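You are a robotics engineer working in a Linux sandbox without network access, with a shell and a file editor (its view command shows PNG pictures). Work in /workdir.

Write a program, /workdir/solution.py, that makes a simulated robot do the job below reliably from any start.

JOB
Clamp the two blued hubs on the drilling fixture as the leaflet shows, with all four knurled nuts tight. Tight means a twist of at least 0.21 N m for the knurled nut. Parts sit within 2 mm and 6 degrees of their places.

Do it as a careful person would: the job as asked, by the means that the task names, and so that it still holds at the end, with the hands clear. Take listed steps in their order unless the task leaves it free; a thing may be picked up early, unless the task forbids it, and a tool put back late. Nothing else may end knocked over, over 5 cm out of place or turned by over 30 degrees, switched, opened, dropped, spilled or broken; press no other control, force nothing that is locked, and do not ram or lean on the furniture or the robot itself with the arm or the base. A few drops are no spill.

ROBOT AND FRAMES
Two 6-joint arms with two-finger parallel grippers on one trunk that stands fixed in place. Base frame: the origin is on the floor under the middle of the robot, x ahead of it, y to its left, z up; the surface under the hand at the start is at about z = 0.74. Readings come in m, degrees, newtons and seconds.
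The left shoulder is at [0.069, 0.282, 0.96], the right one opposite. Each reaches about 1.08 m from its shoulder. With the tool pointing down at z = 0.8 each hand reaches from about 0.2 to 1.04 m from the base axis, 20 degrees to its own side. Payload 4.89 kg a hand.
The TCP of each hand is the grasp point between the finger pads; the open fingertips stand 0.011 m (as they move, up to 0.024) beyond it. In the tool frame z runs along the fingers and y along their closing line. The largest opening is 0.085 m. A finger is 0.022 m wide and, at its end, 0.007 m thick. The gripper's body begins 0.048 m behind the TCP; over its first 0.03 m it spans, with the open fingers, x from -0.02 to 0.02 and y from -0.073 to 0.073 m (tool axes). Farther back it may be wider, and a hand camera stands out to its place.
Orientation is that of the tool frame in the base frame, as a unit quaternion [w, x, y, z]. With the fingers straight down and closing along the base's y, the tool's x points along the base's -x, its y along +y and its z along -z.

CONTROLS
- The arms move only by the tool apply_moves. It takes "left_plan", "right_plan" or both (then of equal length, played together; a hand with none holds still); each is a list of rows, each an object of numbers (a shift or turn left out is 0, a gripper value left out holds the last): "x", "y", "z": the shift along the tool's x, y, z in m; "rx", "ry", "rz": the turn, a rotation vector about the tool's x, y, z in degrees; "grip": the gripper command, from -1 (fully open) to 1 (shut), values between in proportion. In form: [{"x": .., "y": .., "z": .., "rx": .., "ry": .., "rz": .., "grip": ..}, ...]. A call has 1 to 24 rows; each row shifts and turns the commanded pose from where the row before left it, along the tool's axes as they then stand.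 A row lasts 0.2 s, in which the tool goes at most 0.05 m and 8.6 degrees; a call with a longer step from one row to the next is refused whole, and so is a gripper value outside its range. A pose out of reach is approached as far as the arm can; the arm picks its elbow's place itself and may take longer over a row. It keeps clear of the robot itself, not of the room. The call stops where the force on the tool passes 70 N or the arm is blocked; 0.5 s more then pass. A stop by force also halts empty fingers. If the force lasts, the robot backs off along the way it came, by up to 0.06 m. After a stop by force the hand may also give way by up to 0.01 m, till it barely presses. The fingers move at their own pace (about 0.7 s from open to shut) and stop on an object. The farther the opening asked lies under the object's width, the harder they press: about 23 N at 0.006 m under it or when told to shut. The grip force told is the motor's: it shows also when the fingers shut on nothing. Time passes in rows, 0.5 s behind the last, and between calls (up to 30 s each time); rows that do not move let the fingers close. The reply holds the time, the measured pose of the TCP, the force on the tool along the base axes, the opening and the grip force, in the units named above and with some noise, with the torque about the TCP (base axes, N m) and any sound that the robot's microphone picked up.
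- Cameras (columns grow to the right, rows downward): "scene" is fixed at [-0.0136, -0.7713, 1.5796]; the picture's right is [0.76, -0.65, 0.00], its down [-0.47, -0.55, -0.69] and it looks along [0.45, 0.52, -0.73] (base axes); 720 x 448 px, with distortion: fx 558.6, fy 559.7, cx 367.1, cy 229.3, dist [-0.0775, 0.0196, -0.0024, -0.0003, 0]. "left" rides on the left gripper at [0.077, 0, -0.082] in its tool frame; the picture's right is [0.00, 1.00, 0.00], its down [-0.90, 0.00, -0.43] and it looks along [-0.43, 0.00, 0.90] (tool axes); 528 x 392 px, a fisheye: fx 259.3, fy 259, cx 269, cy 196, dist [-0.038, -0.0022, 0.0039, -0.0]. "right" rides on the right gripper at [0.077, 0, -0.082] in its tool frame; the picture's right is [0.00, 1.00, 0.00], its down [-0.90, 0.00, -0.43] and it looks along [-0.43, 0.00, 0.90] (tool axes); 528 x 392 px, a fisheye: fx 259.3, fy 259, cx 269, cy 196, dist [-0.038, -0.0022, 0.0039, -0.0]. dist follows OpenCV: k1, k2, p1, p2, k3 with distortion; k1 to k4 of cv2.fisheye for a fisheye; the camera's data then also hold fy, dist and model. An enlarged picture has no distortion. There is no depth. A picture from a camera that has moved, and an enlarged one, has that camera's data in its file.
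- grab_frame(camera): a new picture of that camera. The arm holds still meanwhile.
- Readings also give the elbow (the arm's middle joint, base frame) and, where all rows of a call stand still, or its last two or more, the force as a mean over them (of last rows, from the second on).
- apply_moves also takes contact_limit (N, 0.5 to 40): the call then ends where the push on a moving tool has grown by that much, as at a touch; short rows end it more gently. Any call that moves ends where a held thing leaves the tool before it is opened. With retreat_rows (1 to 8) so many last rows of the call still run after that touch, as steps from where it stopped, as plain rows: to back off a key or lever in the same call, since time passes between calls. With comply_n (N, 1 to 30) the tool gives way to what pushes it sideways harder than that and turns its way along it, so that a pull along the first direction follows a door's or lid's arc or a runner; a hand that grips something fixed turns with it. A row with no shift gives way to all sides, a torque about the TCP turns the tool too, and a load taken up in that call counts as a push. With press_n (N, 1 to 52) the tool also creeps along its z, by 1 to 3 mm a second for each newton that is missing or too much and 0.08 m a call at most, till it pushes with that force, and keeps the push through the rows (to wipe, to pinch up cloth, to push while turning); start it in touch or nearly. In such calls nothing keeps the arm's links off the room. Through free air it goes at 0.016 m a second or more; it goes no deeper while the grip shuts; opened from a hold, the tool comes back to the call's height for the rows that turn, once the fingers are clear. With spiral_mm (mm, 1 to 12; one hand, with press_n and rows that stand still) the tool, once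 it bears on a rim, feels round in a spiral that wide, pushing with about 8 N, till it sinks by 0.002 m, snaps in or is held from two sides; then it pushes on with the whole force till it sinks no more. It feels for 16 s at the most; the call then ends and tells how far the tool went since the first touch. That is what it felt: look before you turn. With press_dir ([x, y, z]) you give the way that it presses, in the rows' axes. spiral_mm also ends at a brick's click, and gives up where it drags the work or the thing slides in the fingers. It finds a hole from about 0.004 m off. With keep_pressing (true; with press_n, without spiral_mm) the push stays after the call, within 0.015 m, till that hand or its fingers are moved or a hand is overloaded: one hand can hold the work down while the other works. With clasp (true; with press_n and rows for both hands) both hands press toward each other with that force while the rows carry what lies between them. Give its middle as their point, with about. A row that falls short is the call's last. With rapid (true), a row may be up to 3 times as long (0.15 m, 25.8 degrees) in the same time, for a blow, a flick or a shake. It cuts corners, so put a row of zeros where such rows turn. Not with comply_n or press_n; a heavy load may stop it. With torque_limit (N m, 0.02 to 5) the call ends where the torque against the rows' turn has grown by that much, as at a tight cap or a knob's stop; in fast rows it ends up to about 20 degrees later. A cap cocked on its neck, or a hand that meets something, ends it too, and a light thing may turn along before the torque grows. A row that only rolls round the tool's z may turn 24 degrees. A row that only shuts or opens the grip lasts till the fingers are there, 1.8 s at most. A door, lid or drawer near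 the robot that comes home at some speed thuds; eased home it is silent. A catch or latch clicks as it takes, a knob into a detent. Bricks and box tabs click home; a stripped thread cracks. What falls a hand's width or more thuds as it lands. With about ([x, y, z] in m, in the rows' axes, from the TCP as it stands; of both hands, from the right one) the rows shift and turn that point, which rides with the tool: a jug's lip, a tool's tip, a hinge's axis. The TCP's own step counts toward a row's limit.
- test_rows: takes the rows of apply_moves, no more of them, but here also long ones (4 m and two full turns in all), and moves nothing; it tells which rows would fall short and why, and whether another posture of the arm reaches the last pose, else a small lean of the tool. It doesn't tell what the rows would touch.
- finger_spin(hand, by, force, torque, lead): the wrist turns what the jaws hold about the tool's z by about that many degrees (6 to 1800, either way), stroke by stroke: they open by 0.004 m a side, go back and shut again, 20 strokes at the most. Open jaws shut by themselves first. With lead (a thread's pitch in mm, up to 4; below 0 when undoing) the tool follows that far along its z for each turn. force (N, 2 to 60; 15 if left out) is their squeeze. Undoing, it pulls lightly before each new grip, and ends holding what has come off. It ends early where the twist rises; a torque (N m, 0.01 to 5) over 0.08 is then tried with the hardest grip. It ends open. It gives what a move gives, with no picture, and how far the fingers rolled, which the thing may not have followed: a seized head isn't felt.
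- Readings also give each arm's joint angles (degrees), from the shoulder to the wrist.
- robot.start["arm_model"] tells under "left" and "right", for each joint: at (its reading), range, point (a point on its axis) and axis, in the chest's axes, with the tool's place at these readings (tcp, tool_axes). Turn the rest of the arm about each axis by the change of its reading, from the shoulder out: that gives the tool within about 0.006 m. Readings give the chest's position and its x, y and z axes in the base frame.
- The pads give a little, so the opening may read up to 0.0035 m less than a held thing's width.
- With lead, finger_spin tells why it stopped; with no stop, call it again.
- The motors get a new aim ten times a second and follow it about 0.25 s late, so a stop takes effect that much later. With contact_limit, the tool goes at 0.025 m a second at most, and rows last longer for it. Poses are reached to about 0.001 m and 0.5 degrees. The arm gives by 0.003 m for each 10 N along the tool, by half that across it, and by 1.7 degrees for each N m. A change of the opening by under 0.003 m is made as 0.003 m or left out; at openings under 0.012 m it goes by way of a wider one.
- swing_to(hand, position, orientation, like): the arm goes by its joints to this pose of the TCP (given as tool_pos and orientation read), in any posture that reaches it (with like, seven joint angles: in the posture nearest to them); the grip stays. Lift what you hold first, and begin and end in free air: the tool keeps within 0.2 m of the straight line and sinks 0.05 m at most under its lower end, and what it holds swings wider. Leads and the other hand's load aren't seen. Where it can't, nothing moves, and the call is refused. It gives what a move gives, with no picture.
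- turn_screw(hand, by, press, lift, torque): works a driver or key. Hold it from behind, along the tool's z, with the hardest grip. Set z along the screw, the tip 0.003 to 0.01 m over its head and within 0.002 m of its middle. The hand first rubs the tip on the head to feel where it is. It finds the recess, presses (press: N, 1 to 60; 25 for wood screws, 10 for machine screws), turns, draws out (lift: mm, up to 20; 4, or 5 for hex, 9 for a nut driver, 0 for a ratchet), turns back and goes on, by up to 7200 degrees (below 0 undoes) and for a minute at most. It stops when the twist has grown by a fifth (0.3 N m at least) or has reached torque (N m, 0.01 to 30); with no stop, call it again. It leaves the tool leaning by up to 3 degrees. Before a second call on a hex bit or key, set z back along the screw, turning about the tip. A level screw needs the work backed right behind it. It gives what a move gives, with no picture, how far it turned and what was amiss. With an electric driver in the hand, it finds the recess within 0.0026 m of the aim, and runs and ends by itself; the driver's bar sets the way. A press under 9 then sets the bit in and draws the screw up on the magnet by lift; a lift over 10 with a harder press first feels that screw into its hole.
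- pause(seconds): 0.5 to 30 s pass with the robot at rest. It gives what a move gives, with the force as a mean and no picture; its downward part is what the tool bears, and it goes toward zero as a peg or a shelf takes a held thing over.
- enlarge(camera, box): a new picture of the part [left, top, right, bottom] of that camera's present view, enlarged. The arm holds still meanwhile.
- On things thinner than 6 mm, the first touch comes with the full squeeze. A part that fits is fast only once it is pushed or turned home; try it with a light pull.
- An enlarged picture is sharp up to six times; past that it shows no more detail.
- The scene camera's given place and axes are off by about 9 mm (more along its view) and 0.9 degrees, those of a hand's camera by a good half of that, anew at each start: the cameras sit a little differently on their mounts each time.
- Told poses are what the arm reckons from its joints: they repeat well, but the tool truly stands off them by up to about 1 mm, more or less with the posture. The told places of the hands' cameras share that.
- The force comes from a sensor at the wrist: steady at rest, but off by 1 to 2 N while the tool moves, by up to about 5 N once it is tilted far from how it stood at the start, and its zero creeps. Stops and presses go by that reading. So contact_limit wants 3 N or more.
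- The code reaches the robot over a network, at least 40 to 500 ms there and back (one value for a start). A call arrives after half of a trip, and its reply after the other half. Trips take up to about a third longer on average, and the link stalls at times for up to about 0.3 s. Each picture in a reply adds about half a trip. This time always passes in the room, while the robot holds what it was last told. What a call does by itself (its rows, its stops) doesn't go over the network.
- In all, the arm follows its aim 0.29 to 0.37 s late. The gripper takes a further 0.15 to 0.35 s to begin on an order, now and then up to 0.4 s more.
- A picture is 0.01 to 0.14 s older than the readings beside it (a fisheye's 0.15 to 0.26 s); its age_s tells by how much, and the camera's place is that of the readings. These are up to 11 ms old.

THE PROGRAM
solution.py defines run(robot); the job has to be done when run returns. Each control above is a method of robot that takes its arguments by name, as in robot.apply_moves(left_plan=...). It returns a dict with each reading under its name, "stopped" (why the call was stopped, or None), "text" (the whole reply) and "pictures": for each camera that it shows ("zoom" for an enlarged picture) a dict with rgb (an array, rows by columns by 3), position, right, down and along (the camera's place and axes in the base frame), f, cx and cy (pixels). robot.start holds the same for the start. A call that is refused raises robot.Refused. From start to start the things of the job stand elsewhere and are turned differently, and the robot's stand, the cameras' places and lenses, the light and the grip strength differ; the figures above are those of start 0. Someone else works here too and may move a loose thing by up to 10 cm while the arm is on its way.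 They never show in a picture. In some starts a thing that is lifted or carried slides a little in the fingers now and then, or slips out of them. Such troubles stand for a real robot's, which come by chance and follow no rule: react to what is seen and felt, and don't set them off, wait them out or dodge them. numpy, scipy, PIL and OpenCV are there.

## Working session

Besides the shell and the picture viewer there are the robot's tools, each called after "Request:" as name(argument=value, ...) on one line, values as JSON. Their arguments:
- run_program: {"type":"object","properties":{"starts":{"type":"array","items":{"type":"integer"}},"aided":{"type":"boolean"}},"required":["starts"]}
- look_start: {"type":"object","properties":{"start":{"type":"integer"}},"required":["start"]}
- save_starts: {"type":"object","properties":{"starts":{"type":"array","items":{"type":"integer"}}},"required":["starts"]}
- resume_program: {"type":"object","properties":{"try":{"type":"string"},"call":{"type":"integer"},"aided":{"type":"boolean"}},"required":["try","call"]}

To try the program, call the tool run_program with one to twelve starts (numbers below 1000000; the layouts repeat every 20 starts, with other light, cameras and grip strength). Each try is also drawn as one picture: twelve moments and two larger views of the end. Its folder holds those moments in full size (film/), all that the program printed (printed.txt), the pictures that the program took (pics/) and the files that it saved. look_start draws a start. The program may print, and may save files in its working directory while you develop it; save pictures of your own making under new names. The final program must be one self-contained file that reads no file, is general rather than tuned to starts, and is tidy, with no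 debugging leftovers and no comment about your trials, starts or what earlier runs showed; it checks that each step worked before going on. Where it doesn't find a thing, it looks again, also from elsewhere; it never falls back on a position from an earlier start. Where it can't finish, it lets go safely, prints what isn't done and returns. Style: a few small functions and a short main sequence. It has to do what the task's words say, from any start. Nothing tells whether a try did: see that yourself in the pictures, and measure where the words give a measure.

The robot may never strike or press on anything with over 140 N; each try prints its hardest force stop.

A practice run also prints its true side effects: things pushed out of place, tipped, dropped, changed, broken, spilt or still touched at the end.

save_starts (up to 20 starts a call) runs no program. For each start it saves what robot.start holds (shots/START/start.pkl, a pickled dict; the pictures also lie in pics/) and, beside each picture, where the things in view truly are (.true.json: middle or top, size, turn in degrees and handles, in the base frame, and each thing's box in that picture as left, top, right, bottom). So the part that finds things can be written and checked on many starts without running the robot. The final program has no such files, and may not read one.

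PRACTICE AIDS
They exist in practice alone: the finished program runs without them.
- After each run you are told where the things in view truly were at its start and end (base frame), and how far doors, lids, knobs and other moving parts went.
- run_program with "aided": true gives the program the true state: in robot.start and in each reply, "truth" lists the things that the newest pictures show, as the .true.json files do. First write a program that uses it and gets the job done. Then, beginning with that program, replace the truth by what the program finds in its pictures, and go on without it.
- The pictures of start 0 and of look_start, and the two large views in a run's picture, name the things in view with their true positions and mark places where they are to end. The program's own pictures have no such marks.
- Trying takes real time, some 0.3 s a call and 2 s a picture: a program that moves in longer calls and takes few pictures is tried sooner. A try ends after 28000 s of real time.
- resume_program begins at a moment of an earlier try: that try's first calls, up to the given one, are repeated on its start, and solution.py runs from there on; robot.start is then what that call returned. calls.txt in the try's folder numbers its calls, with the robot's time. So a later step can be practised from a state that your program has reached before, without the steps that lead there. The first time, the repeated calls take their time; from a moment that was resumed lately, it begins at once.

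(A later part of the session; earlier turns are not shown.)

```bash
cd /workdir; cat src/25_shapes.py src/30_view.py
```

```text
# ---------------------------------------------------------------- shapes (sizes in millimetres)

def circle(radius, height, x=0, y=0, count=24):
    angles = (np.arange(count) + 0.5) * 2 * np.pi / count
    return np.c_[x + radius * np.cos(angles), y + radius * np.sin(angles), np.full(count, height)] * MM


def grid(xs, ys, height):
    return np.array(list(product(xs, ys, [height]))) * MM


def rim(radius, height, out=0, x=0, y=0, count=24, up=1):
    """A round edge, as rows of point, direction and the side it is seen from (so much outward and upward)."""
    radial = circle(1000, 0, count=count)
    return np.stack([circle(radius, height, x, y, count), np.cross([0, 0, 1], radial), out * radial + [0, 0, up]], 1)


def line(start, end, facing=(0, 0, 1), count=12):
    start, end = np.array(start) * MM, np.array(end) * MM
    return np.array([[start + (end - start) * share, unit(end - start), facing]
                     for share in (np.arange(count) + 0.5) / count])


def rectangle(x, y, height, count):
    corners = [(x, y, height), (-x, y, height), (-x, -y, height), (x, -y, height)]
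    return np.vstack([line(a, b, count=count) for a, b in zip(corners, corners[1:] + corners[:1])])


def prism(profile, half):
    """The edges of a profile (x and z, anticlockwise) that is drawn out along y, each as seen from both its faces."""
    edges = []
    for (x0, z0), (x1, z1) in zip(profile, profile[1:] + profile[:1]):
        face, count = (z1 - z0, 0, x0 - x1), int(np.hypot(x1 - x0, z1 - z0) / 8) + 1
        edges += [line((x0, y, z0), (x1, y, z1), facing, count) for y in (-half, half) for facing in (face, (0, y, 0))]
        edges += [line((x, -half, z), (x, half, z), face, 4) for x, z in ((x0, z0), (x1, z1))]
    return edges


def outline(x, y, height):
    return rectangle(x, y, height, 6)[:, 0]


def sheet(rises, ys):
    """Points on the sloping leaflet, counted from the middle of its lower edge."""
    return carry(frame(tilt=-60), grid(rises, ys, 0))


def disc(radius, height, x=0, y=0):
    """A solid column as middle, half sides, corner radius and height."""
    return np.array([x, y, 0, 0, radius, height]) * MM


def slab(half_x, half_y, height, x=0, y=0):
    return np.array([x, y, half_x, half_y, 0, height]) * MM


@dataclass(eq=False)
class Look:
    """How a thing appears in one resting pose."""
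    rest: np.ndarray       # its pose on a level surface, before it is turned
    marks: list            # (colour, points, least share); the very first point is never green
    edges: list
    yaws: range = range(1)
    clarity: float = 1.0   # how plainly its edges show
    fallen: bool = False   # whether it lies so only after a fall

    def __post_init__(self):
        self.edges = np.vstack(self.edges)


def fallen(rest, inside, round_it, edges, **more):
    """The look of a dark part after a fall, from points within it and a level ring of points round these."""
    outside = inside.mean(0) + round_it @ rest[:3, :3]
    return Look(rest, [("dark", inside, 0.6), ("not dark", outside, 0.5)], edges, fallen=True, **more)


@dataclass(eq=False)
class Grip:
    """A way to hold a part: where the fingertips reach to, and how the tool stands."""
    width: float
    height: float
    lean: float = 0
    along: float = 0
    spin: float = 0
    aside: float = 0       # a shift across the closing line
    corner: float = 7      # a leaning pad meets the part this far from its middle
    sink: float = 0        # how much deeper the fingers feel their way, where nothing is under them
    cost: float = 0
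    rest: np.ndarray = field(default_factory=frame)    # how the part lies when these figures hold

    def __post_init__(self):
        self.width, self.sink = self.width * MM, self.sink * MM
        tips = frame(self.along * MM, 0, self.height * MM, self.spin) @ frame(self.aside * MM, tilt=self.lean)
        offset = frame(x=self.corner * MM * np.sign(self.lean), z=-fingertip(self.width))
        self.tool = inv(self.rest) @ tips @ FINGERS_DOWN @ offset
        self.cost += abs(self.lean) / 3


def leaning(width, height, leans=(0, 15, -15, 30, -30), **more):
    return [Grip(width, height + abs(lean) / 15, lean, **more) for lean in leans]


def tipping(width, height, asides, **more):
    """Grips that lean so far that the part can be set down a quarter turn further."""
    return [Grip(width, height, lean, aside=aside, corner=corner, cost=20, **more)
            for lean, corner, aside in zip((55, -35), (7, 5), asides)]


@dataclass(eq=False)
class Kind:
    name: str
    solids: list
    looks: list
    grips: list = ()
    entry: float = 0       # how far it goes down from first touch to its seat

    @property
    def radius(self):
        return self.solids[0][2:5].max()

    @cached_property
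    def points(self):
        return np.vstack([look.edges[:, 0] for look in self.looks])


UPRIGHT = np.eye(4)
POST_LYING = frame(z=9 * MM, tilt=90)
NUT_ON_RIM, NUT_INVERTED = frame(z=14.6 * MM, tilt=90), frame(z=17 * MM, tilt=180)
STRAP_ON_SIDE = [nudge([0, 0, 12.5 * MM, angle, 0, 0]) for angle in (np.pi / 2, -np.pi / 2)]
STRAP_INVERTED = nudge([0, 0, 12 * MM, np.pi, 0, 0])
POCKETS = (-65, 65)
PEGS = (-75, -25, 25, 75)

PLATE = Kind(
    "fixture",
    [slab(110, 135, 25)] + [disc(7, 33, x, y) for x, y in product((-98, 98), (-123, 123))]
    + [disc(4, 90, x, y) for x, y in product((-58, 58), POCKETS)],
    [Look(UPRIGHT,
          [("metal", grid((-30, 30), (0, -110, 110), 25), 0.5), ("metal", outline(100, 125, 25), 0.6),
           ("green", outline(130, 155, 25), 0.3), ("not green", outline(105, 130, 25), 0.6),
           ("not metal", outline(116, 141, 25), 0.3)],
          [rectangle(109.9, 134.9, 25, 30)]
          + [rim(*edge, 0, y, 32) for edge in ((30.25, 25, 0), (29.25, 24, -1), (29.25, 13, -20)) for y in POCKETS]
          + [rim(*edge, x, y, 12) for edge in ((6.25, 25, 0), (5.25, 24, -1)) for x, y in product((-87, 87), POCKETS)],
          range(-30, 31, 3))])

BLOCK = Kind(
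    "washer block", [slab(45, 100, 18)] + [disc(6, 26, -23, y) for y in PEGS],
    [Look(UPRIGHT,
          [("metal", grid((0,), (0, -90, 90, -50, 50), 18), 0.7), ("metal", outline(39, 94, 18), 0.7),
           ("green", outline(55, 110, 18), 0.4), ("not metal", grid((22.5,), PEGS, 18), 0.3)],
          [rectangle(45, 100, 18, 20)] + [rim(4.5, 18, 0, 22.5, y, 8) for y in PEGS], range(-90, 90, 3))])

LEAFLET = Kind(
    "leaflet", [slab(75 - x / 2, 212, 1.73 * x + 35, 75 + x / 2) for x in range(0, 150, 20)],
    [Look(UPRIGHT,
          [("metal", sheet((6,), (0, -100, 100, -200, 200)), 0.7), ("green", grid((-12,), range(-200, 201, 40), 0), 0.6),
           ("metal", sheet((20, 50, 80), (-204, 204)), 0.6), ("not metal", sheet((10, 25, 40), (-220, 220)), 0.6)],
          [line((0, -210, 0), (0, 210, 0), count=30)] + [line((0, y, 0), (50, y, 86.6)) for y in (-210, 210)],
          range(-30, 31, 2))])

RING = Kind(
    "nest ring", [disc(29, 32)],
    [Look(UPRIGHT,
          [("brass", circle(26, 32), 0.45), ("not brass", circle(20, 32), 0.5), ("not brass", circle(32, 32), 0.5)],
          [rim(23.15, 30.75, -1), rim(24.4, 32), rim(27.75, 32), rim(28.95, 30.75, 1)])],
    leaning(58, 16), entry=12)

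HUB = Kind(
    "hub", [disc(33, 37), disc(16, 72)],
    [Look(UPRIGHT,
          [("not green", circle(13, 72), 0.7), ("blue", circle(28, 37), 0.5), ("not blue", circle(13, 72), 0.5),
           ("not blue", circle(34, 37), 0.6)],
          [rim(9.95, 71, -1), rim(10.9, 72), rim(15, 72), rim(16, 71, 1), rim(18, 37.3, 20), rim(30.45, 37, 3, count=48)])],
    leaning(32, 44), entry=26)

POST = Kind(
    "heel post", [disc(9, 42), disc(3.5, 50)],
    [Look(UPRIGHT,
          [("not green", circle(6, 42, count=12), 0.8), ("not green", circle(1.5, 44, count=4), 0.6),
           ("metal", circle(6.5, 42, count=12), 0.4), ("not metal", circle(12, 42), 0.4), ("green", circle(17, 42), 0.3)],
          [rim(2.3, 50, count=12), rim(8.35, 42.1, 1), rim(8.9, 41.4), rim(9, 36, 20), rim(9, 30.5, 20)]),
     Look(POST_LYING,
          [("red", grid((-8,), (0, -4, 4), 33.3), 0.5), ("metal", grid((-8.5,), (-2, 2), 26), 0.3),
           ("not green", np.array([[-9, 0, 14], [-9, 0, 20], [-9, 0, 40], [-5, 0, 3], [-5, 0, 8], [-3, 0, 47]]) * MM, 0.85),
           ("not metal", np.vstack([grid((0,), (-13, 13), z) for z in (5, 16, 26, 36, 46)]), 0.75),
           ("not red", np.array([[-9, 0, 24], [-9, 0, 41], [-3, 0, 48]]) * MM, 0.7),
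           ("not metal", np.array([[-3, 0, -8], [-3, 0, -12], [-3, 0, 58]]) * MM, 0.6)],
          [rim(9, z, 20) for z in (11.3, 30.5, 36, 41.7)] + [rim(4.8, 0.3, 20, count=12)]
          + [line((0, y * r, low), (0, y * r, high), (-1, 0, 0), count)
             for y in (-1, 1) for r, low, high, count in ((5, 1, 9, 3), (9, 12, 41, 10), (3.5, 44, 49, 2))],
          range(0, 360, 6), clarity=0.45)],
    leaning(18, 21) + leaning(18, 29, cost=1) + leaning(18, 21, (-30, -45), corner=-3)
    + [Grip(18, 3, 0, along, spin, cost=30 + abs(along - 27) / 3, rest=POST_LYING)
       for along, spin in product((27, 15, 38), (0, 180))]
    + [Grip(50, 3, 0, 25, spin, aside, cost=38 + abs(aside) / 2, rest=POST_LYING)
       for aside, spin in product((0, -6, 6), (90, -90))],
    entry=11)

STRAP_EDGES = (prism([(-39, 0), (37, 0), (37, 4), (17, 12), (-39, 12)], 12.4)
               + [rim(radius, z, 0, x, up=z - 6, count=12) for radius, x in ((5.35, 0), (4.85, -29)) for z in (0, 12)])

STRAP = Kind(
    "strap", [slab(38, 12.5, 12, -1)],
    [Look(UPRIGHT,
          [("not green", grid((10, -34, 32), (0,), 9), 0.8), ("dark", outline(35, 10, 10) - [MM, 0, 0], 0.6),
           ("not dark", outline(43, 17, 7), 0.5)],
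          [line((-38, y, 11.9), (17, y, 11.9)) for y in (-12.25, 12.25)]
          + [line((-38, y, 0), (36, y, 0), (0, y, -2)) for y in (-12.5, 12.5)]
          + [line((x, -12, 0), (x, 12, 0), (x, 0, -6), 8) for x in (-39, 37)]
          + [line((x, -12, z), (x, 12, z), count=8) for x, z in ((-38.8, 11.9), (17.1, 12), (36.9, 4))]
          + [rim(*edge, count=16) for edge in ((5.35, 12), (4.4, 11, -1), (4.85, 12, 0, -29), (3.8, 11, -1, -29))],
          range(0, 360, 6)),
     *(fallen(rest, grid((-13, -35, 12, 33), (0, -9, 9), 3), outline(43, half, 0), STRAP_EDGES, yaws=range(0, 360, 6))
       for rest, half in ((STRAP_INVERTED, 17), (STRAP_ON_SIDE[0], 14), (STRAP_ON_SIDE[1], 14)))],
    [grip for along, spin in product((-4, 8, -16, -27), (0, 180))
     for grip in leaning(25, 2.5, along=along, spin=spin, cost=abs(along + 4) / 6)]
    + [grip for spin in (90, -90) for grip in leaning(76, 1.2, (0, 20, -20, 30, -30), along=-1, spin=spin, cost=8)]
    + [grip for spin, (rest, height) in product((90, -90), ((UPRIGHT, 2.6), (STRAP_INVERTED, 5)))
       for grip in tipping(76, height, (0, -3), along=-1, spin=spin, rest=rest)]
    + [Grip(76, height, 0, -1, spin, cost=30, rest=rest) for spin in (90, -90)
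       for rest, height in ((STRAP_INVERTED, 2.5), (STRAP_ON_SIDE[0], 10), (STRAP_ON_SIDE[1], 10))],
    entry=34)

WASHER = Kind(
    "washer", [disc(11.5, 5)],
    [Look(UPRIGHT,
          [("not green", circle(8, 5, count=12), 0.8), ("metal", circle(8, 5), 0.5), ("green", circle(15, 3), 0.4),
           ("not metal", circle(1.5, 3, count=4), 0.5)],
          [rim(4.95, 5), rim(10.9, 5), rim(11.45, 4.4, 1)])],
    leaning(23, 2, sink=4), entry=22)

NUT = Kind(
    "knurled nut", [disc(15, 17)],
    [Look(UPRIGHT,
          [("not green", circle(9, 17, count=12), 0.8), ("dark", circle(12.5, 17), 0.55), ("not dark", circle(20, 12), 0.6)],
          [rim(4.3, 16.1, -1, count=16), rim(5.15, 17, count=16), rim(13.85, 17), rim(14.9, 15.8), rim(14.9, 7.5, 20)]),
     fallen(NUT_ON_RIM, circle(11, 12, count=12), circle(21, 0),
            [rim(14.2, 16.7, 1), rim(14.9, 8, 1, up=-0.3), rim(9.6, 0.4, 1, up=-1), rim(5.15, 17, count=8)]
            + [line((0, y * r, low), (0, y * r, high), (-1, 0, 0), count)
               for y in (-1, 1) for r, low, high, count in ((10, 1, 4, 2), (15, 8, 16, 6))],
            yaws=range(0, 360, 6), clarity=0.7),
     fallen(NUT_INVERTED, circle(11, 12, count=12), circle(21, 0),
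            [rim(*edge, up=-1) for edge in ((4.3, 0.9, -1), (5.15, 0), (9.2, 0), (10, 0.8, 1), (13.85, 7), (14.9, 8, 3),
                                            (14.9, 15.9, 20))])],
    leaning(30, 5) + tipping(30, 4.6, (-2, 0)) + tipping(30, 4.6, (-2, 0), rest=NUT_INVERTED)
    + [Grip(30, 2, cost=30, rest=NUT_INVERTED), *(Grip(30, 7, 0, 12, spin, cost=30, rest=NUT_ON_RIM) for spin in (0, 180))],
    entry=10)

LOOSE = (HUB, RING, STRAP, NUT, POST, WASHER)


@lru_cache
def hand_points(opening):
    """Points on the outside of the gripper and its camera, in the tool frame."""
    half, tip = opening / 2 / MM, fingertip(opening) / MM
    points = []
    for rise, thick in ((0, 7.5), (6, 14), (14, 14.5), (22, 15), (30, 20), (42, 31)):
        across = half + np.linspace(0, thick, 3)
        points.append(grid(np.linspace(-11, 11, 5), np.r_[across, -across], tip - rise))
    points += [grid((-20, -10, 0, 10, 20), np.linspace(-1, 1, 15) * (63 + half / 4), z) for z in (-46, -85)]
    points += [grid((-20, 20), np.linspace(-1, 1, 11) * (63 + half / 4), z) for z in (-59, -72, -98)]
    points += [grid((-18, 0, 18), np.array([-60, -50, 50, 60]) * (1 + half / 200), -30)]
    points += [grid((-58, -45), (-20, 0, 20), z) for z in (-80, -118)]
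    points += [grid((60, 80, 100), (-22, 0, 22), z) for z in (-76, -112)]
    points += [circle(radius, z, count=12) for radius, z in ((40, -100), (45, -150), (60, -190), (65, -245))]
    return np.vstack(points)
# ---------------------------------------------------------------- pictures

def camera_pose(picture):
    pose = frame(*picture["position"])
    axes = np.array([picture["right"], picture["down"], picture["along"]]).T
    pose[:3, :3] = Rotation.from_matrix(axes).as_matrix()
    return pose


def ramp(values, zero, one):
    return np.clip((values - zero) / (one - zero), 0, 1)


def blur(image, sigma):
    return cv2.GaussianBlur(image, (0, 0), sigma)


class View:
    """An enlarged picture from a hand camera, with the camera's calibrated pose."""

    def __init__(self, picture, tool, opening, mount, bias):
        self.rgb = picture["rgb"].astype(np.float32)
        self.size = np.array(self.rgb.shape[1::-1])
        self.focal, self.centre = picture["f"], np.array([picture["cx"], picture["cy"]])
        self.tool, self.opening = tool, opening
        self.told = bias @ camera_pose(picture)
        self.pose = self.told @ mount

    def pixels(self, points):
        local = (points - self.pose[:3, 3]) @ self.pose[:3, :3]
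        return self.focal * local[..., :2] / np.maximum(local[..., 2:], 1e-3) + self.centre

    def rays(self, pixels):
        flat = (pixels - self.centre) / self.focal
        return np.concatenate([flat, np.ones_like(flat[..., :1])], -1) @ self.pose[:3, :3].T

    def ground(self, pixels, height):
        """Where the rays through these pixels meet a level plane."""
        rays = self.rays(pixels)
        return self.pose[:3, 3] + rays * (height - self.pose[2, 3]) / np.minimum(rays[..., 2:], -0.05)

    def shows(self, points):
        """Whether the points lie in the picture and not behind the gripper."""
        pixels = self.pixels(points)
        shown = ((pixels > 2) & (pixels < self.size - 3)).all(-1)
        eye = carry(inv(self.tool), self.pose[:3, 3])
        rays = carry(inv(self.tool), points) - eye
        for x in (12 * MM, 0.0, -12 * MM):
            share = (x - eye[0]) / np.minimum(rays[..., 0], -1e-6)
            y, z = eye[1] + share * rays[..., 1], eye[2] + share * rays[..., 2]
            finger = (abs(y) > self.opening / 2 - 1.5 * MM) & (z < fingertip(self.opening) + 2.5 * MM)
            shown &= ~((share < 1) & (finger | (z < -35 * MM)))
        return shown

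    def steep(self, point):
        """Whether the camera looks down on the point steeply enough to trust what it misses."""
        return unit(self.pose[:3, 3] - point)[2] > 0.82

    def sample(self, image, points):
        column, row = np.moveaxis(np.clip(self.pixels(points) + 0.5, 0, self.size - 1).astype(int), -1, 0)
        return image[row, column]

    @cached_property
    def tones(self):
        """How much each pixel is of each colour, with the bench's green mat as the white balance."""
        logs = np.log(blur(self.rgb, 1.0) + 3)
        mat = (logs[..., 1] > logs[..., 0] + 0.12) & (logs[..., 1] > logs[..., 2] + 0.09) & (logs[..., 1] > 4)
        reference = np.median(logs[mat], 0) if mat.mean() > 0.03 else np.log([84, 108, 84])
        red, light, blue = np.moveaxis(logs - reference - [0.26, 0, 0.26], -1, 0)
        warm, rosy = red - blue, red - light
        plain = ramp(abs(warm), 0.4, 0.25)
        green = ramp(light - (red + blue) / 2, 0.09, 0.18) * plain
        tones = {"green": green,
                 "metal": (1 - green) * plain * ramp(light, -0.45, -0.2),
                 "dark": (1 - green) * plain * ramp(light, 0.2, -0.05),
                 "brass": ramp(warm, 0.35, 0.6) * ramp(rosy, -0.05, 0.05) * ramp(light, -0.5, -0.25),
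                 "blue": ramp(warm, -0.15, -0.35),
                 "red": ramp(rosy, 0.03, 0.3) * ramp(light - blue, 0.45, 0.25)}
        tones.update({f"not {name}": 1 - tone for name, tone in tones.items()})
        grid = np.dstack(np.meshgrid(*map(np.arange, self.size)))
        shown = self.shows(self.pose[:3, 3] + self.rays(grid))
        return {name: np.where(shown, tone, np.nan).astype(np.float32) for name, tone in tones.items()}

    @cached_property
    def slopes(self):
        """The gradients of brightness, greenness and warmth, as complex numbers."""
        channels = self.rgb @ np.array([[1, 1, 1], [-1.2, 2.4, -1.2], [1, 0, -1]], np.float32).T
        rows, columns = np.gradient(blur(channels, max(0.9, self.focal / 900)), axis=(0, 1))
        return columns + 1j * rows

    @cached_property
    def grain(self):
        """Each pixel's edge direction with its angle doubled; near length one on a clear edge."""
        sigma = max(0.8, self.focal / 900)
        doubled = (self.slopes ** 2).sum(-1)
        energy = blur((abs(self.slopes) ** 2).sum(-1), sigma)
        return (blur(doubled.real, sigma) + 1j * blur(doubled.imag, sigma)) / (energy + 5 * np.median(energy))

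    def project(self, edges, pose):
        """The edge points that can be seen with their shape at this pose: index, pixel and normal."""
        points, along, facing = carry(pose, edges[:, 0]), edges[:, 1] @ pose[:3, :3].T, edges[:, 2] @ pose[:3, :3].T
        seen = np.flatnonzero(self.shows(points) & (((self.pose[:3, 3] - points) * facing).sum(-1) > 0))
        pixels = self.pixels(points[seen])
        return seen, pixels, unit(self.pixels(points[seen] + along[seen] * MM) - pixels) @ [[0, 1], [-1, 0]]

    def agreement(self, edges, pose, shifts=np.zeros(3)):
        """How well the picture's edges run along those of the shape: about 0 by chance, 1 at best."""
        seen, _, normals = self.project(edges, pose)
        grain = self.sample(self.grain, carry(pose, edges[seen, 0]) + shifts[..., None, :])
        return (grain * (normals @ [1, -1j]) ** 2).real.sum(-1) / max(len(seen), 0.3 * len(edges))

    def snap(self, pixels, normals, reach):
        """For each pixel, the clearest edge point within reach along its normal."""
        offsets = np.linspace(-reach, reach, int(4 * reach) + 3)
        columns, rows = np.moveaxis(pixels[:, None] + normals[:, None] * offsets[:, None], -1, 0)
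        slopes = [map_coordinates(self.slopes[..., c], [rows, columns], order=1, mode="nearest") for c in range(3)]
        strength = norm((np.array(slopes) * (normals @ [1, -1j])[:, None]).real, axis=0)
        peaks = (strength[:, 1:-1] >= strength[:, :-2]) & (strength[:, 1:-1] >= strength[:, 2:])
        rated = peaks * strength[:, 1:-1] * np.exp(-(offsets[1:-1] / reach) ** 2)
        best = rated.argmax(1) + 1
        before, peak, after = (strength[np.arange(len(best)), best + k] for k in (-1, 0, 1))
        fine = np.clip(0.5 * (after - before) / np.maximum(2 * peak - before - after, 1e-6), -1, 1)
        found = offsets[best] + fine * (offsets[1] - offsets[0])
        return pixels + normals * found[:, None], ramp(rated.max(1), 0, 3 * np.median(abs(self.slopes[::8, ::8])) + 1)


def fit(views, edges, where, slack, reaches):
    """Fit a shape's edges to the pictures.

    where(numbers, view) gives the shape's pose; the numbers start at zero and are expected to stay
    within slack. The search for edges narrows through reaches (millimetres). Returns the numbers.
    """
    numbers = np.zeros(len(slack))
    for reach in reaches:
        matches = []
        for view in views:
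            pose = where(numbers * slack, view)
            seen, pixels, normals = view.project(edges, pose)
            span = max(1.5, reach * MM * view.focal / norm(pose[:3, 3] - view.pose[:3, 3]))
            found, weight = view.snap(pixels, normals, span)
            matches.append((view, edges[seen, 0], found, normals * weight[:, None] * 4 / span))

        def misses(guess):
            apart = [((view.pixels(carry(where(guess * slack, view), points)) - found) * normals).sum(-1)
                     for view, points, found, normals in matches]
            return np.concatenate(apart + [guess])

        numbers = least_squares(misses, numbers, loss="soft_l1", max_nfev=15).x
    return numbers * slack


def tone_score(views, marks, spots, turned):
    """Rate places for a thing by its colours; returns the places that pass, and their scores."""
    scores = np.ones(len(spots))
    for tone, points, least in marks:
        values = np.hstack([view.sample(view.tones[tone], spots[:, None] + carry(turned, points)) for view in views])
        share = np.nansum(values, 1) / np.maximum(np.isfinite(values).sum(1), 0.75 * values.shape[1])
        spots, scores = spots[share > least], (scores * share)[share > least]
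    return spots, scores


def scan(view, look, most=8):
    """The places where a thing's colours fit best, as (score, pose)."""
    step = 2 + len(look.yaws) // 20
    pixels = step * np.argwhere(view.tones["not green"][::step, ::step] > 0.5)[:, ::-1]
    rest = raised(look.rest, BENCH)
    anchor = look.marks[0][1][0]
    seeds = view.ground(pixels, carry(rest, anchor)[2])
    table = []
    for yaw in look.yaws:
        turned = frame(yaw=yaw) @ rest
        spots, scores = tone_score([view], look.marks, seeds - carry(turned, anchor), turned)
        table.append(np.c_[scores, spots[:, :2], np.full(len(spots), yaw)])
    table, found = np.vstack(table), []
    while len(table) and len(found) < most:
        score, x, y, yaw = table[table[:, 0].argmax()]
        found.append((score, frame(x, y, yaw=yaw) @ rest))
        table = table[norm(table[:, 1:3] - (x, y), axis=1) > 15 * MM]
    return found


def trace(views, look, rest, shifts):
    """For each turn of a thing on ground of any colour, its best shift from this pose, as (rating, pose)."""
    marks = [mark for mark in look.marks if mark[0] not in ("green", "not metal")]
    tone, anchor = marks[0][0], marks[0][1][0]
    shifts, _ = tone_score(views, [(tone, anchor[None], 0.5)], shifts, rest)
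    pivot = frame(*carry(rest, anchor))
    for yaw in look.yaws if len(shifts) else ():
        turned = pivot @ frame(yaw=yaw) @ inv(pivot) @ rest
        passed, scores = tone_score(views, marks, shifts, turned)
        if len(passed):
            passed = passed[scores > 0.6 * scores.max()]
            ratings = np.mean([view.agreement(look.edges, turned, passed) for view in views], 0)
            yield ratings.max() / look.clarity, frame(*passed[ratings.argmax()]) @ turned


def align(view, edges, pose, turns):
    """Of the poses within a few millimetres and these turns, the one that fits the picture's edges best."""
    shifts = grid(np.linspace(-6, 6, 21), np.linspace(-6, 6, 21), 0)
    ratings = np.array([view.agreement(edges, spun(pose, turn), shifts) for turn in turns])
    turn, shift = np.unravel_index(ratings.argmax(), ratings.shape)
    return frame(*shifts[shift]) @ spun(pose, turns[turn])


def refine(view, look, pose, edges, reaches):
    """Slide and turn a resting thing's pose onto its edges in the picture."""
    def where(numbers, _=None):
        return frame(*numbers[:2]) @ spun(pose, numbers[2])

    return where(fit([view], edges, where, [5 * MM, 5 * MM, 8 if len(look.yaws) > 1 else 1e-6], reaches))
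```

```bash
cd /workdir; cat src/40_bench.py src/50_plan.py src/55_way.py
```

```text
# ---------------------------------------------------------------- what is on the bench

@dataclass(eq=False)
class Part:
    kind: Kind
    pose: np.ndarray
    look: Look = None
    quality: float = 0.0
    failed: list = field(default_factory=list)    # the grips that were tried on it in vain

    def __post_init__(self):
        self.look = self.look or self.kind.looks[0]

    @property
    def middle(self):
        return carry(self.pose, [0, 0, max(solid[5] for solid in self.kind.solids) / 2])

    def distance(self, points):
        """How far each point is from the part; about zero or less inside it."""
        solids = np.array(self.kind.solids)
        local = carry(inv(self.pose), points)[..., None, :]
        beside = norm(np.maximum(abs(local[..., :2] - solids[:, :2]) - solids[:, 2:4], 0), axis=-1) - solids[:, 4]
        return np.maximum(beside, np.maximum(local[..., 2] - solids[:, 5], -local[..., 2])).min(-1)


def distance(parts, points):
    return np.min([part.distance(points) for part in parts] + [np.ones(points.shape[:-1])], 0)


def in_sight(view, points, parts):
    """Whether nothing of these parts stands between the points and the camera."""
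    rays = unit(view.pose[:3, 3] - points)
    along = np.array([2, 6, 10, 15, 20, 26, 33, 41, 50, 60, 72, 85, 100])[:, None, None] * MM
    return (distance(parts, points + along * rays) > 0.3 * MM).all(0)


def locate(view, kind, look, pose, others):
    """Fit a part near this pose; its quality tells how well the picture's edges bear it out."""
    found = []
    turns = np.arange(-9, 10, 1.5) if len(look.yaws) > 1 else [0]
    for start in (pose, spun(pose, 180)) if kind is STRAP else (pose,):
        edges = look.edges[in_sight(view, carry(start, look.edges[:, 0]), others)]
        if len(edges) < 0.4 * len(look.edges):
            return Part(kind, pose, look)
        fitted = refine(view, look, align(view, edges, start, turns), edges, (1.2, 0.8, 0.5))
        found.append(Part(kind, fitted, look, view.agreement(edges, fitted) / look.clarity))
    return max(found, key=lambda part: part.quality)


def tilted(kind, look):
    """The look's resting pose and, for a lying part, the same with one end propped up."""
    for tilt in range(-48, 49, 12) if len(look.yaws) > 1 else [0]:
        lowest = [carry(frame(tilt=angle) @ look.rest, kind.points)[:, 2].min() for angle in (0, tilt)]
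        yield frame(z=lowest[0] - lowest[1], tilt=tilt) @ look.rest


def settle(views, kind, look, pose):
    """Fit a part to several pictures; it leaves its height and tilt only where that fits clearly better."""
    middle = frame(*Part(kind, pose).middle)

    def where(numbers, _=None):
        return middle @ nudge(numbers) @ inv(middle) @ pose

    found = []
    for freedom, handicap in ((1e-6, 0.0), (1.0, 0.05)):
        slack = np.array([4 * MM, 4 * MM, 4 * MM * freedom, 0.2 * freedom, 0.2 * freedom, 0.15])
        fitted = where(fit(views, look.edges, where, slack, (2, 1.2, 0.8, 0.5)))
        quality = np.mean([view.agreement(look.edges, fitted) for view in views]) / look.clarity
        found.append(Part(kind, fitted, look, quality - handicap))
    return max(found, key=lambda part: part.quality)


class Bench:
    """The parts as they were last seen."""

    def __init__(self):
        self.furniture, self.seated, self.loose = {}, [], []
        self.wanted = list(LOOSE)
        self.spots = grid(range(200, 1001, 20), range(-700, 701, 20), BENCH / MM)
        self.on_mat = np.zeros(len(self.spots), bool)

    def others(self, part=None):
        return [other for other in [*self.furniture.values(), *self.seated, *self.loose] if other is not part]

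    def staying(self, parts):
        """What is sure to stay where it is, or may do so, when one of these parts is taken."""
        return self.others(parts[0] if len(parts) == 1 else None)

    def placed(self, kind):
        return [part for part in self.seated if part.kind is kind]

    def lying(self, kind):
        return [part for part in self.loose if part.kind is kind]

    def at_hand(self, kind):
        return [part for part in self.lying(kind) if len(part.failed) < 7]

    def finish(self, kind):
        """All parts of this kind are in place, so nothing else can be one."""
        self.wanted.remove(kind)
        self.loose = [part for part in self.loose if part.kind is not kind]

    def shows(self, view, part):
        """Whether the picture shows the part in this pose."""
        seen = locate(view, part.kind, part.look, part.pose, self.others(part))
        log("confirm", (seen.pose - part.pose)[:2, 3] / MM, seen.quality)
        return seen.quality > 0.4 and gap(seen.pose, part.pose) < 3 * MM

    def find_furniture(self, kind, views):
        """Note the best sighting of a fixed thing; returns whether it is known now."""
        for view in views:
            for _, pose in scan(view, kind.looks[0], most=2):
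                edges = kind.looks[0].edges
                pose = refine(view, kind.looks[0], pose, edges, (12, 6, 3, 1.5))
                quality = view.agreement(edges, pose) * np.sqrt(len(view.project(edges, pose)[0]) / len(edges))
                known = self.furniture.get(kind)
                if quality > (min(known.quality, 0.8 if gap(pose, known.pose) > 5 * MM else 1) if known else 0.62):
                    self.furniture[kind] = Part(kind, pose, quality=quality)
        return kind in self.furniture

    def candidates(self, view, kind, look):
        """Where a part of this kind may be in the picture, as (score, pose)."""
        pegs = PEGS if kind is WASHER and BLOCK in self.furniture else ()
        poses = [self.furniture[BLOCK].pose @ frame(-23 * MM, y * MM, 26 * MM) for y in pegs]
        return [(0.55, pose) for pose in poses if view.shows(carry(pose, circle(12, 5))).all()] + scan(view, look)

    def sightings(self, view):
        """The loose parts in a picture; larger ones go first and explain away what they cover."""
        fixed, found = [*self.furniture.values(), *self.seated], []
        for kind in self.wanted:
            for look in (look for look in kind.looks if not look.fallen):
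                for score, pose in self.candidates(view, kind, look):
                    top = carry(pose, look.marks[0][1]).mean(0, keepdims=True)
                    foot = np.r_[top[0, :2], BENCH + 4 * MM]
                    if score > 0.4 and in_sight(view, top, fixed + found)[0] and distance(found, foot) > 4 * MM:
                        part = locate(view, kind, look, pose, fixed + found)
                        coloured = len(look.yaws) == 1 or tone_score([view], look.marks, np.zeros((1, 3)), part.pose)[1].any()
                        if coloured and part.quality > max(0.52, 1.25 - score):
                            found.append(part)
        return found

    def suspects(self, view, kind):
        """Places in the picture that have the colours of a fallen part, though nothing is known to be there."""
        rated = [(score, Part(kind, pose).middle) for look in kind.looks if look.fallen for score, pose in scan(view, look)]
        spots = []
        for score, spot in sorted(rated, key=lambda pair: -pair[0]):
            on_bench = (norm(self.spots[self.on_mat] - spot, axis=1) < 0.08).any()
            free = distance(self.others(), spot) > 5 * MM and in_sight(view, spot[None], self.others())[0]
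            if score > 0.7 and on_bench and free and all(norm(spot - other) > 0.06 for other in spots):
                spots.append(spot)
        return spots[:2]

    def update(self, view):
        """Take in a picture: note what it shows, and forget what it should have shown."""
        green = view.sample(view.tones["green"], self.spots[:, None] + circle(35, 0, count=12))
        self.on_mat |= view.shows(self.spots[:, None] + circle(35, 0, count=4)).all(1) & (green.mean(1) > 0.9)
        seen = self.sightings(view)
        for old in list(self.loose):
            same = [new for new in seen if new.kind is old.kind and norm(new.middle - old.middle) < 12 * MM]
            seen = [new for new in seen if new not in same]
            points = carry(old.pose, old.look.edges[:, 0])
            plain = view.shows(points).mean() > 0.9 and in_sight(view, points, self.others(old) + seen).mean() > 0.6
            if same and not old.look.fallen:
                old.pose, old.look, old.quality = same[0].pose, same[0].look, same[0].quality
            elif plain:
                again = locate(view, old.kind, old.look, old.pose, self.others(old))
                if again.quality > 0.45:
                    old.pose = again.pose
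                elif view.steep(old.middle):
                    self.loose.remove(old)
        for new in seen:
            rivals = [old for old in self.loose if min(old.distance(new.middle), new.distance(old.middle)) < 3 * MM]
            if all(new.quality > min(old.quality, 0.72) for old in rivals):
                self.loose = [old for old in self.loose if old not in rivals] + [new]

    def hunt(self, views, kind, point):
        """The best fit for a fallen part round a point; it may lie any way up, on other things or against them."""
        near = [other for other in self.others() if other.distance(point) < 0.14]
        levels = {round(other.pose[2, 3] + solid[5], 3) for other in near for solid in other.kind.solids
                  if solid[2:5].max() > kind.radius / 2 and other.pose[2, 2] > 0.99 and other.kind is not LEAFLET}
        square = grid(np.arange(-90, 90), np.arange(-90, 90), 0)
        hopes = []
        for look, level in product(kind.looks, levels | {BENCH}):
            for rest in tilted(kind, look):
                rest = frame(*point[:2], level) @ rest
                shifts = square[distance(near, square + carry(rest, look.marks[0][1][0])) > 2 * MM]
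                hopes += [(*hope, look) for hope in trace(views, look, rest, shifts)]
        found = [settle(views, kind, look, pose) for _, pose, look in sorted(hopes, key=lambda hope: -hope[0])[:12]]
        found = [part for part in found
                 if part.quality > 0.5 and distance(near, carry(part.pose, part.look.marks[0][1])).min() > MM]
        log("hunt", point / MM, *[((part.middle * 1000).round(1).tolist(), round(float(part.quality), 2), kind.looks.index(part.look), round(float(np.degrees(np.arccos(part.pose[2, 2].clip(-1, 1)))))) for part in sorted(found, key=lambda part: -part.quality)[:1]])
        return max(found, key=lambda part: part.quality, default=None)

    def free_spots(self):
        """A few empty places on the green mat, near the fixture and apart from each other."""
        empty = self.spots[self.on_mat & (distance(self.others(), self.spots + [0, 0, 2 * MM]) > 0.06)]
        spots = []
        for spot in sorted(empty, key=lambda spot: norm(spot - self.furniture[PLATE].pose[:3, 3])):
            if len(spots) < 8 and all(norm(spot - other) > 0.09 for other in spots):
                spots.append(spot)
        return spots
# ---------------------------------------------------------------- choosing a grasp

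PLAY = 10 * MM      # how much wider than a part the jaws stand round it


@dataclass(eq=False)
class Plan:
    """One arm takes one part in one grip and puts it down."""
    cost: float
    arm: Arm
    part: Part
    grip: Grip
    start: np.ndarray    # the part's pose where it lies, turned as the grip needs it
    goal: np.ndarray     # the same where it is put
    place: Part          # what stands there afterwards
    taken: bool = False  # whether the jaws got hold of the part


def stances(part):
    """The poses that look the same as the part's: a round part may be turned any way about its axis."""
    return [part.pose @ frame(yaw=yaw) for yaw in range(0, 360, 360 if part.kind is STRAP else 15)]


def strain(arm, tool):
    """How awkward a tool pose is for the arm; infinite where it is out of reach."""
    stretch, roll = arm.posture(tool)
    lifted = arm.posture(raised(tool, max(0.0, arm.TRAVEL_HEIGHT - tool[2, 3])))[0]
    shoulder = norm(carry(tool, [0, 0, -0.242])[:2] - arm.other.base[:2])
    if max(stretch, lifted) > 0.805 or stretch < 0.16 or shoulder < 0.28 or abs(roll) > 170:
        return np.inf
    return 12 * (ramp(lifted, 0.76, 0.805) + ramp(stretch, 0.33, 0.16) + ramp(shoulder, 0.36, 0.28)) + (roll / 120) ** 2


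def crowding(things, grip, tool):
    """How tight the room round the hand is; infinite where it would touch something."""
    points = carry(tool, np.vstack([hand_points(grip.width), hand_points(min(grip.width + PLAY, 0.085))]))
    room = distance([thing for thing in things if thing.kind not in LOOSE or gap(thing.pose, tool) < 0.3], points).min()
    return np.inf if room < 1.5 * MM or points[:, 2].min() < BENCH + 0.8 * MM else 10 * ramp(room, 9 * MM, 0) ** 2


def holds(arms, things, part, grip, margin=0.0):
    """For each arm that can hold the part so among these things: the cost, and the part's stance."""
    best = {}
    for stance in stances(part):
        tool = stance @ grip.tool
        strains = {arm: strain(arm, tool) + 30 * abs(tool[2, 1]) for arm in arms if tool[2, 2] < -0.45}
        hopeful = [arm for arm in strains if strains[arm] < best.get(arm, [np.inf])[0]]
        crowd = crowding(things, grip, raised(tool, margin)) if hopeful else np.inf
        best.update({arm: (strains[arm] + crowd, stance) for arm in hopeful
                     if strains[arm] + crowd < best.get(arm, [np.inf])[0]})
    return best


def choose(arms, bench, parts, places):
    """The cheapest plan that takes one of the parts to one of the places, or None."""
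    plans, tested = [], set()
    grips = sorted(parts[0].kind.grips, key=lambda grip: grip.cost)
    for grip, next_cost in zip(grips, [grip.cost for grip in grips[1:]] + [np.inf]):
        picks = [(part, arm, *hold) for part in parts for arm, hold in holds(arms, bench.others(part), part, grip).items()]
        for place in places if picks else ():
            goals = holds(arms, bench.staying(parts), place, grip, 2 * MM)
            for part, arm, cost, start in picks:
                if arm in goals:
                    cost += grip.cost + goals[arm][0] + 3 * len(part.failed) + 5 * part.failed.count(grip) ** 2
                    cost += 2 * gap(arm.aim, start) + 4 * gap(start, place.pose) + 5 * abs(start[1, 3] - arm.base[1])
                    plans.append(Plan(cost, arm, part, grip, start, goals[arm][1], place))
        for plan in sorted(plans, key=lambda plan: plan.cost)[:20]:
            if plan.cost < next_cost + 3 and plan not in tested:
                tested.add(plan)
                if plan.arm.can_reach(plan.start @ plan.grip.tool, plan.goal @ plan.grip.tool):
                    return plan
    return None


def choose_detour(arms, bench, parts, places):
    """A plan that lays a part on a free spot, as the first of the fewest moves that bring it to a place, or None."""
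    kind = parts[0].kind
    stops = [Part(kind, frame(*spot, yaw) @ look.rest, look)
             for spot in bench.free_spots() for look in kind.looks for yaw in look.yaws[::10]]
    things = bench.staying(parts)
    handles = {stop: {(arm, grip) for grip in kind.grips
                      for arm, (cost, _) in holds(arms, things, stop, grip, 2 * MM).items() if cost < 6 or stop in places}
               for stop in stops + places}
    plan = None
    while places and not plan:
        onward = set().union(*map(handles.pop, places))
        places = [stop for stop in handles if handles[stop] & onward]
        for look in kind.looks:
            plan = plan or choose(arms, bench, parts, [place for place in places if place.look is look])
    return plan
# ---------------------------------------------------------------- choosing a way to carry a part

def bends(arm, poses):
    """The level path itself, and versions of it that swing out sideways where the arm may go."""
    shares = np.linspace(0, np.pi, len(poses))
    sideways = np.cross([0, 0, 1], poses[-1][:3, 3] - poses[0][:3, 3])
    yield poses
    for bow, wave in product((-0.3, -0.2, -0.1, 0.1, 0.2, 0.3), (-0.1, 0, 0.1)):
        shifts = bow * np.sin(shares) + wave * np.sin(2 * shares)
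        bent = [frame(*sideways * shift) @ pose for shift, pose in zip(shifts, poses)]
        if max(map(arm.behind, bent)) <= max(map(arm.behind, poses)) and all(strain(arm, pose) < np.inf for pose in bent):
            yield bent


def exposure(bench, poses, held):
    """The length of a path, with stretches counting more where the part hangs over other things."""
    below = np.array([np.r_[(pose @ held)[:2, 3], BENCH + 2 * MM] for pose in poses])
    weights = 1 + 6 * ramp(distance(bench.others(), below), 0.06, 0.02)
    return norm(np.diff(below, axis=0), axis=1) @ weights[1:]


def skim(bench, poses, load):
    """The level path, lowered until the load's points just pass over everything."""
    points = np.array([carry(pose, load) for pose in poses])
    lifts = BENCH + 32 * MM - points[..., 2].min(1)
    close = np.ones(len(poses), bool)
    while close.any():
        close[close] = distance(bench.others(), points[close] + lifts[close, None, None] * [0, 0, 1]).min(1) < 15 * MM
        lifts[close] += 5 * MM
    apart = abs(np.arange(len(poses)) - np.arange(len(poses))[:, None])
    return list(map(raised, poses, (lifts - 0.02 * np.maximum(apart - 1, 0)).max(1)))


def carrying_way(arm, bench, plan, held):
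    """Poses that take a held part slowly to over its goal, low and over bare mat as far as may be."""
    start, end = (at_height(pose, arm.TRAVEL_HEIGHT) for pose in (arm.aim, plan.goal @ inv(held)))
    level = [start] + arm.route(start, end, step=0.02)
    shape = plan.part.kind.looks[0].edges[::3, 0]
    load = np.vstack([hand_points(plan.grip.width)[::2], carry(held, shape), carry(held, shape * [1, 1, 0])])
    low = skim(bench, min(bends(arm, level), key=lambda poses: exposure(bench, poses, held)), load)
    corners = low if arm.can_follow(low[::len(low) // 20 + 1]) else level
    return [pose for a, b in zip([arm.aim] + corners, corners) for pose in arm.between(a, b, step=0.025, turn=8.3)]
```

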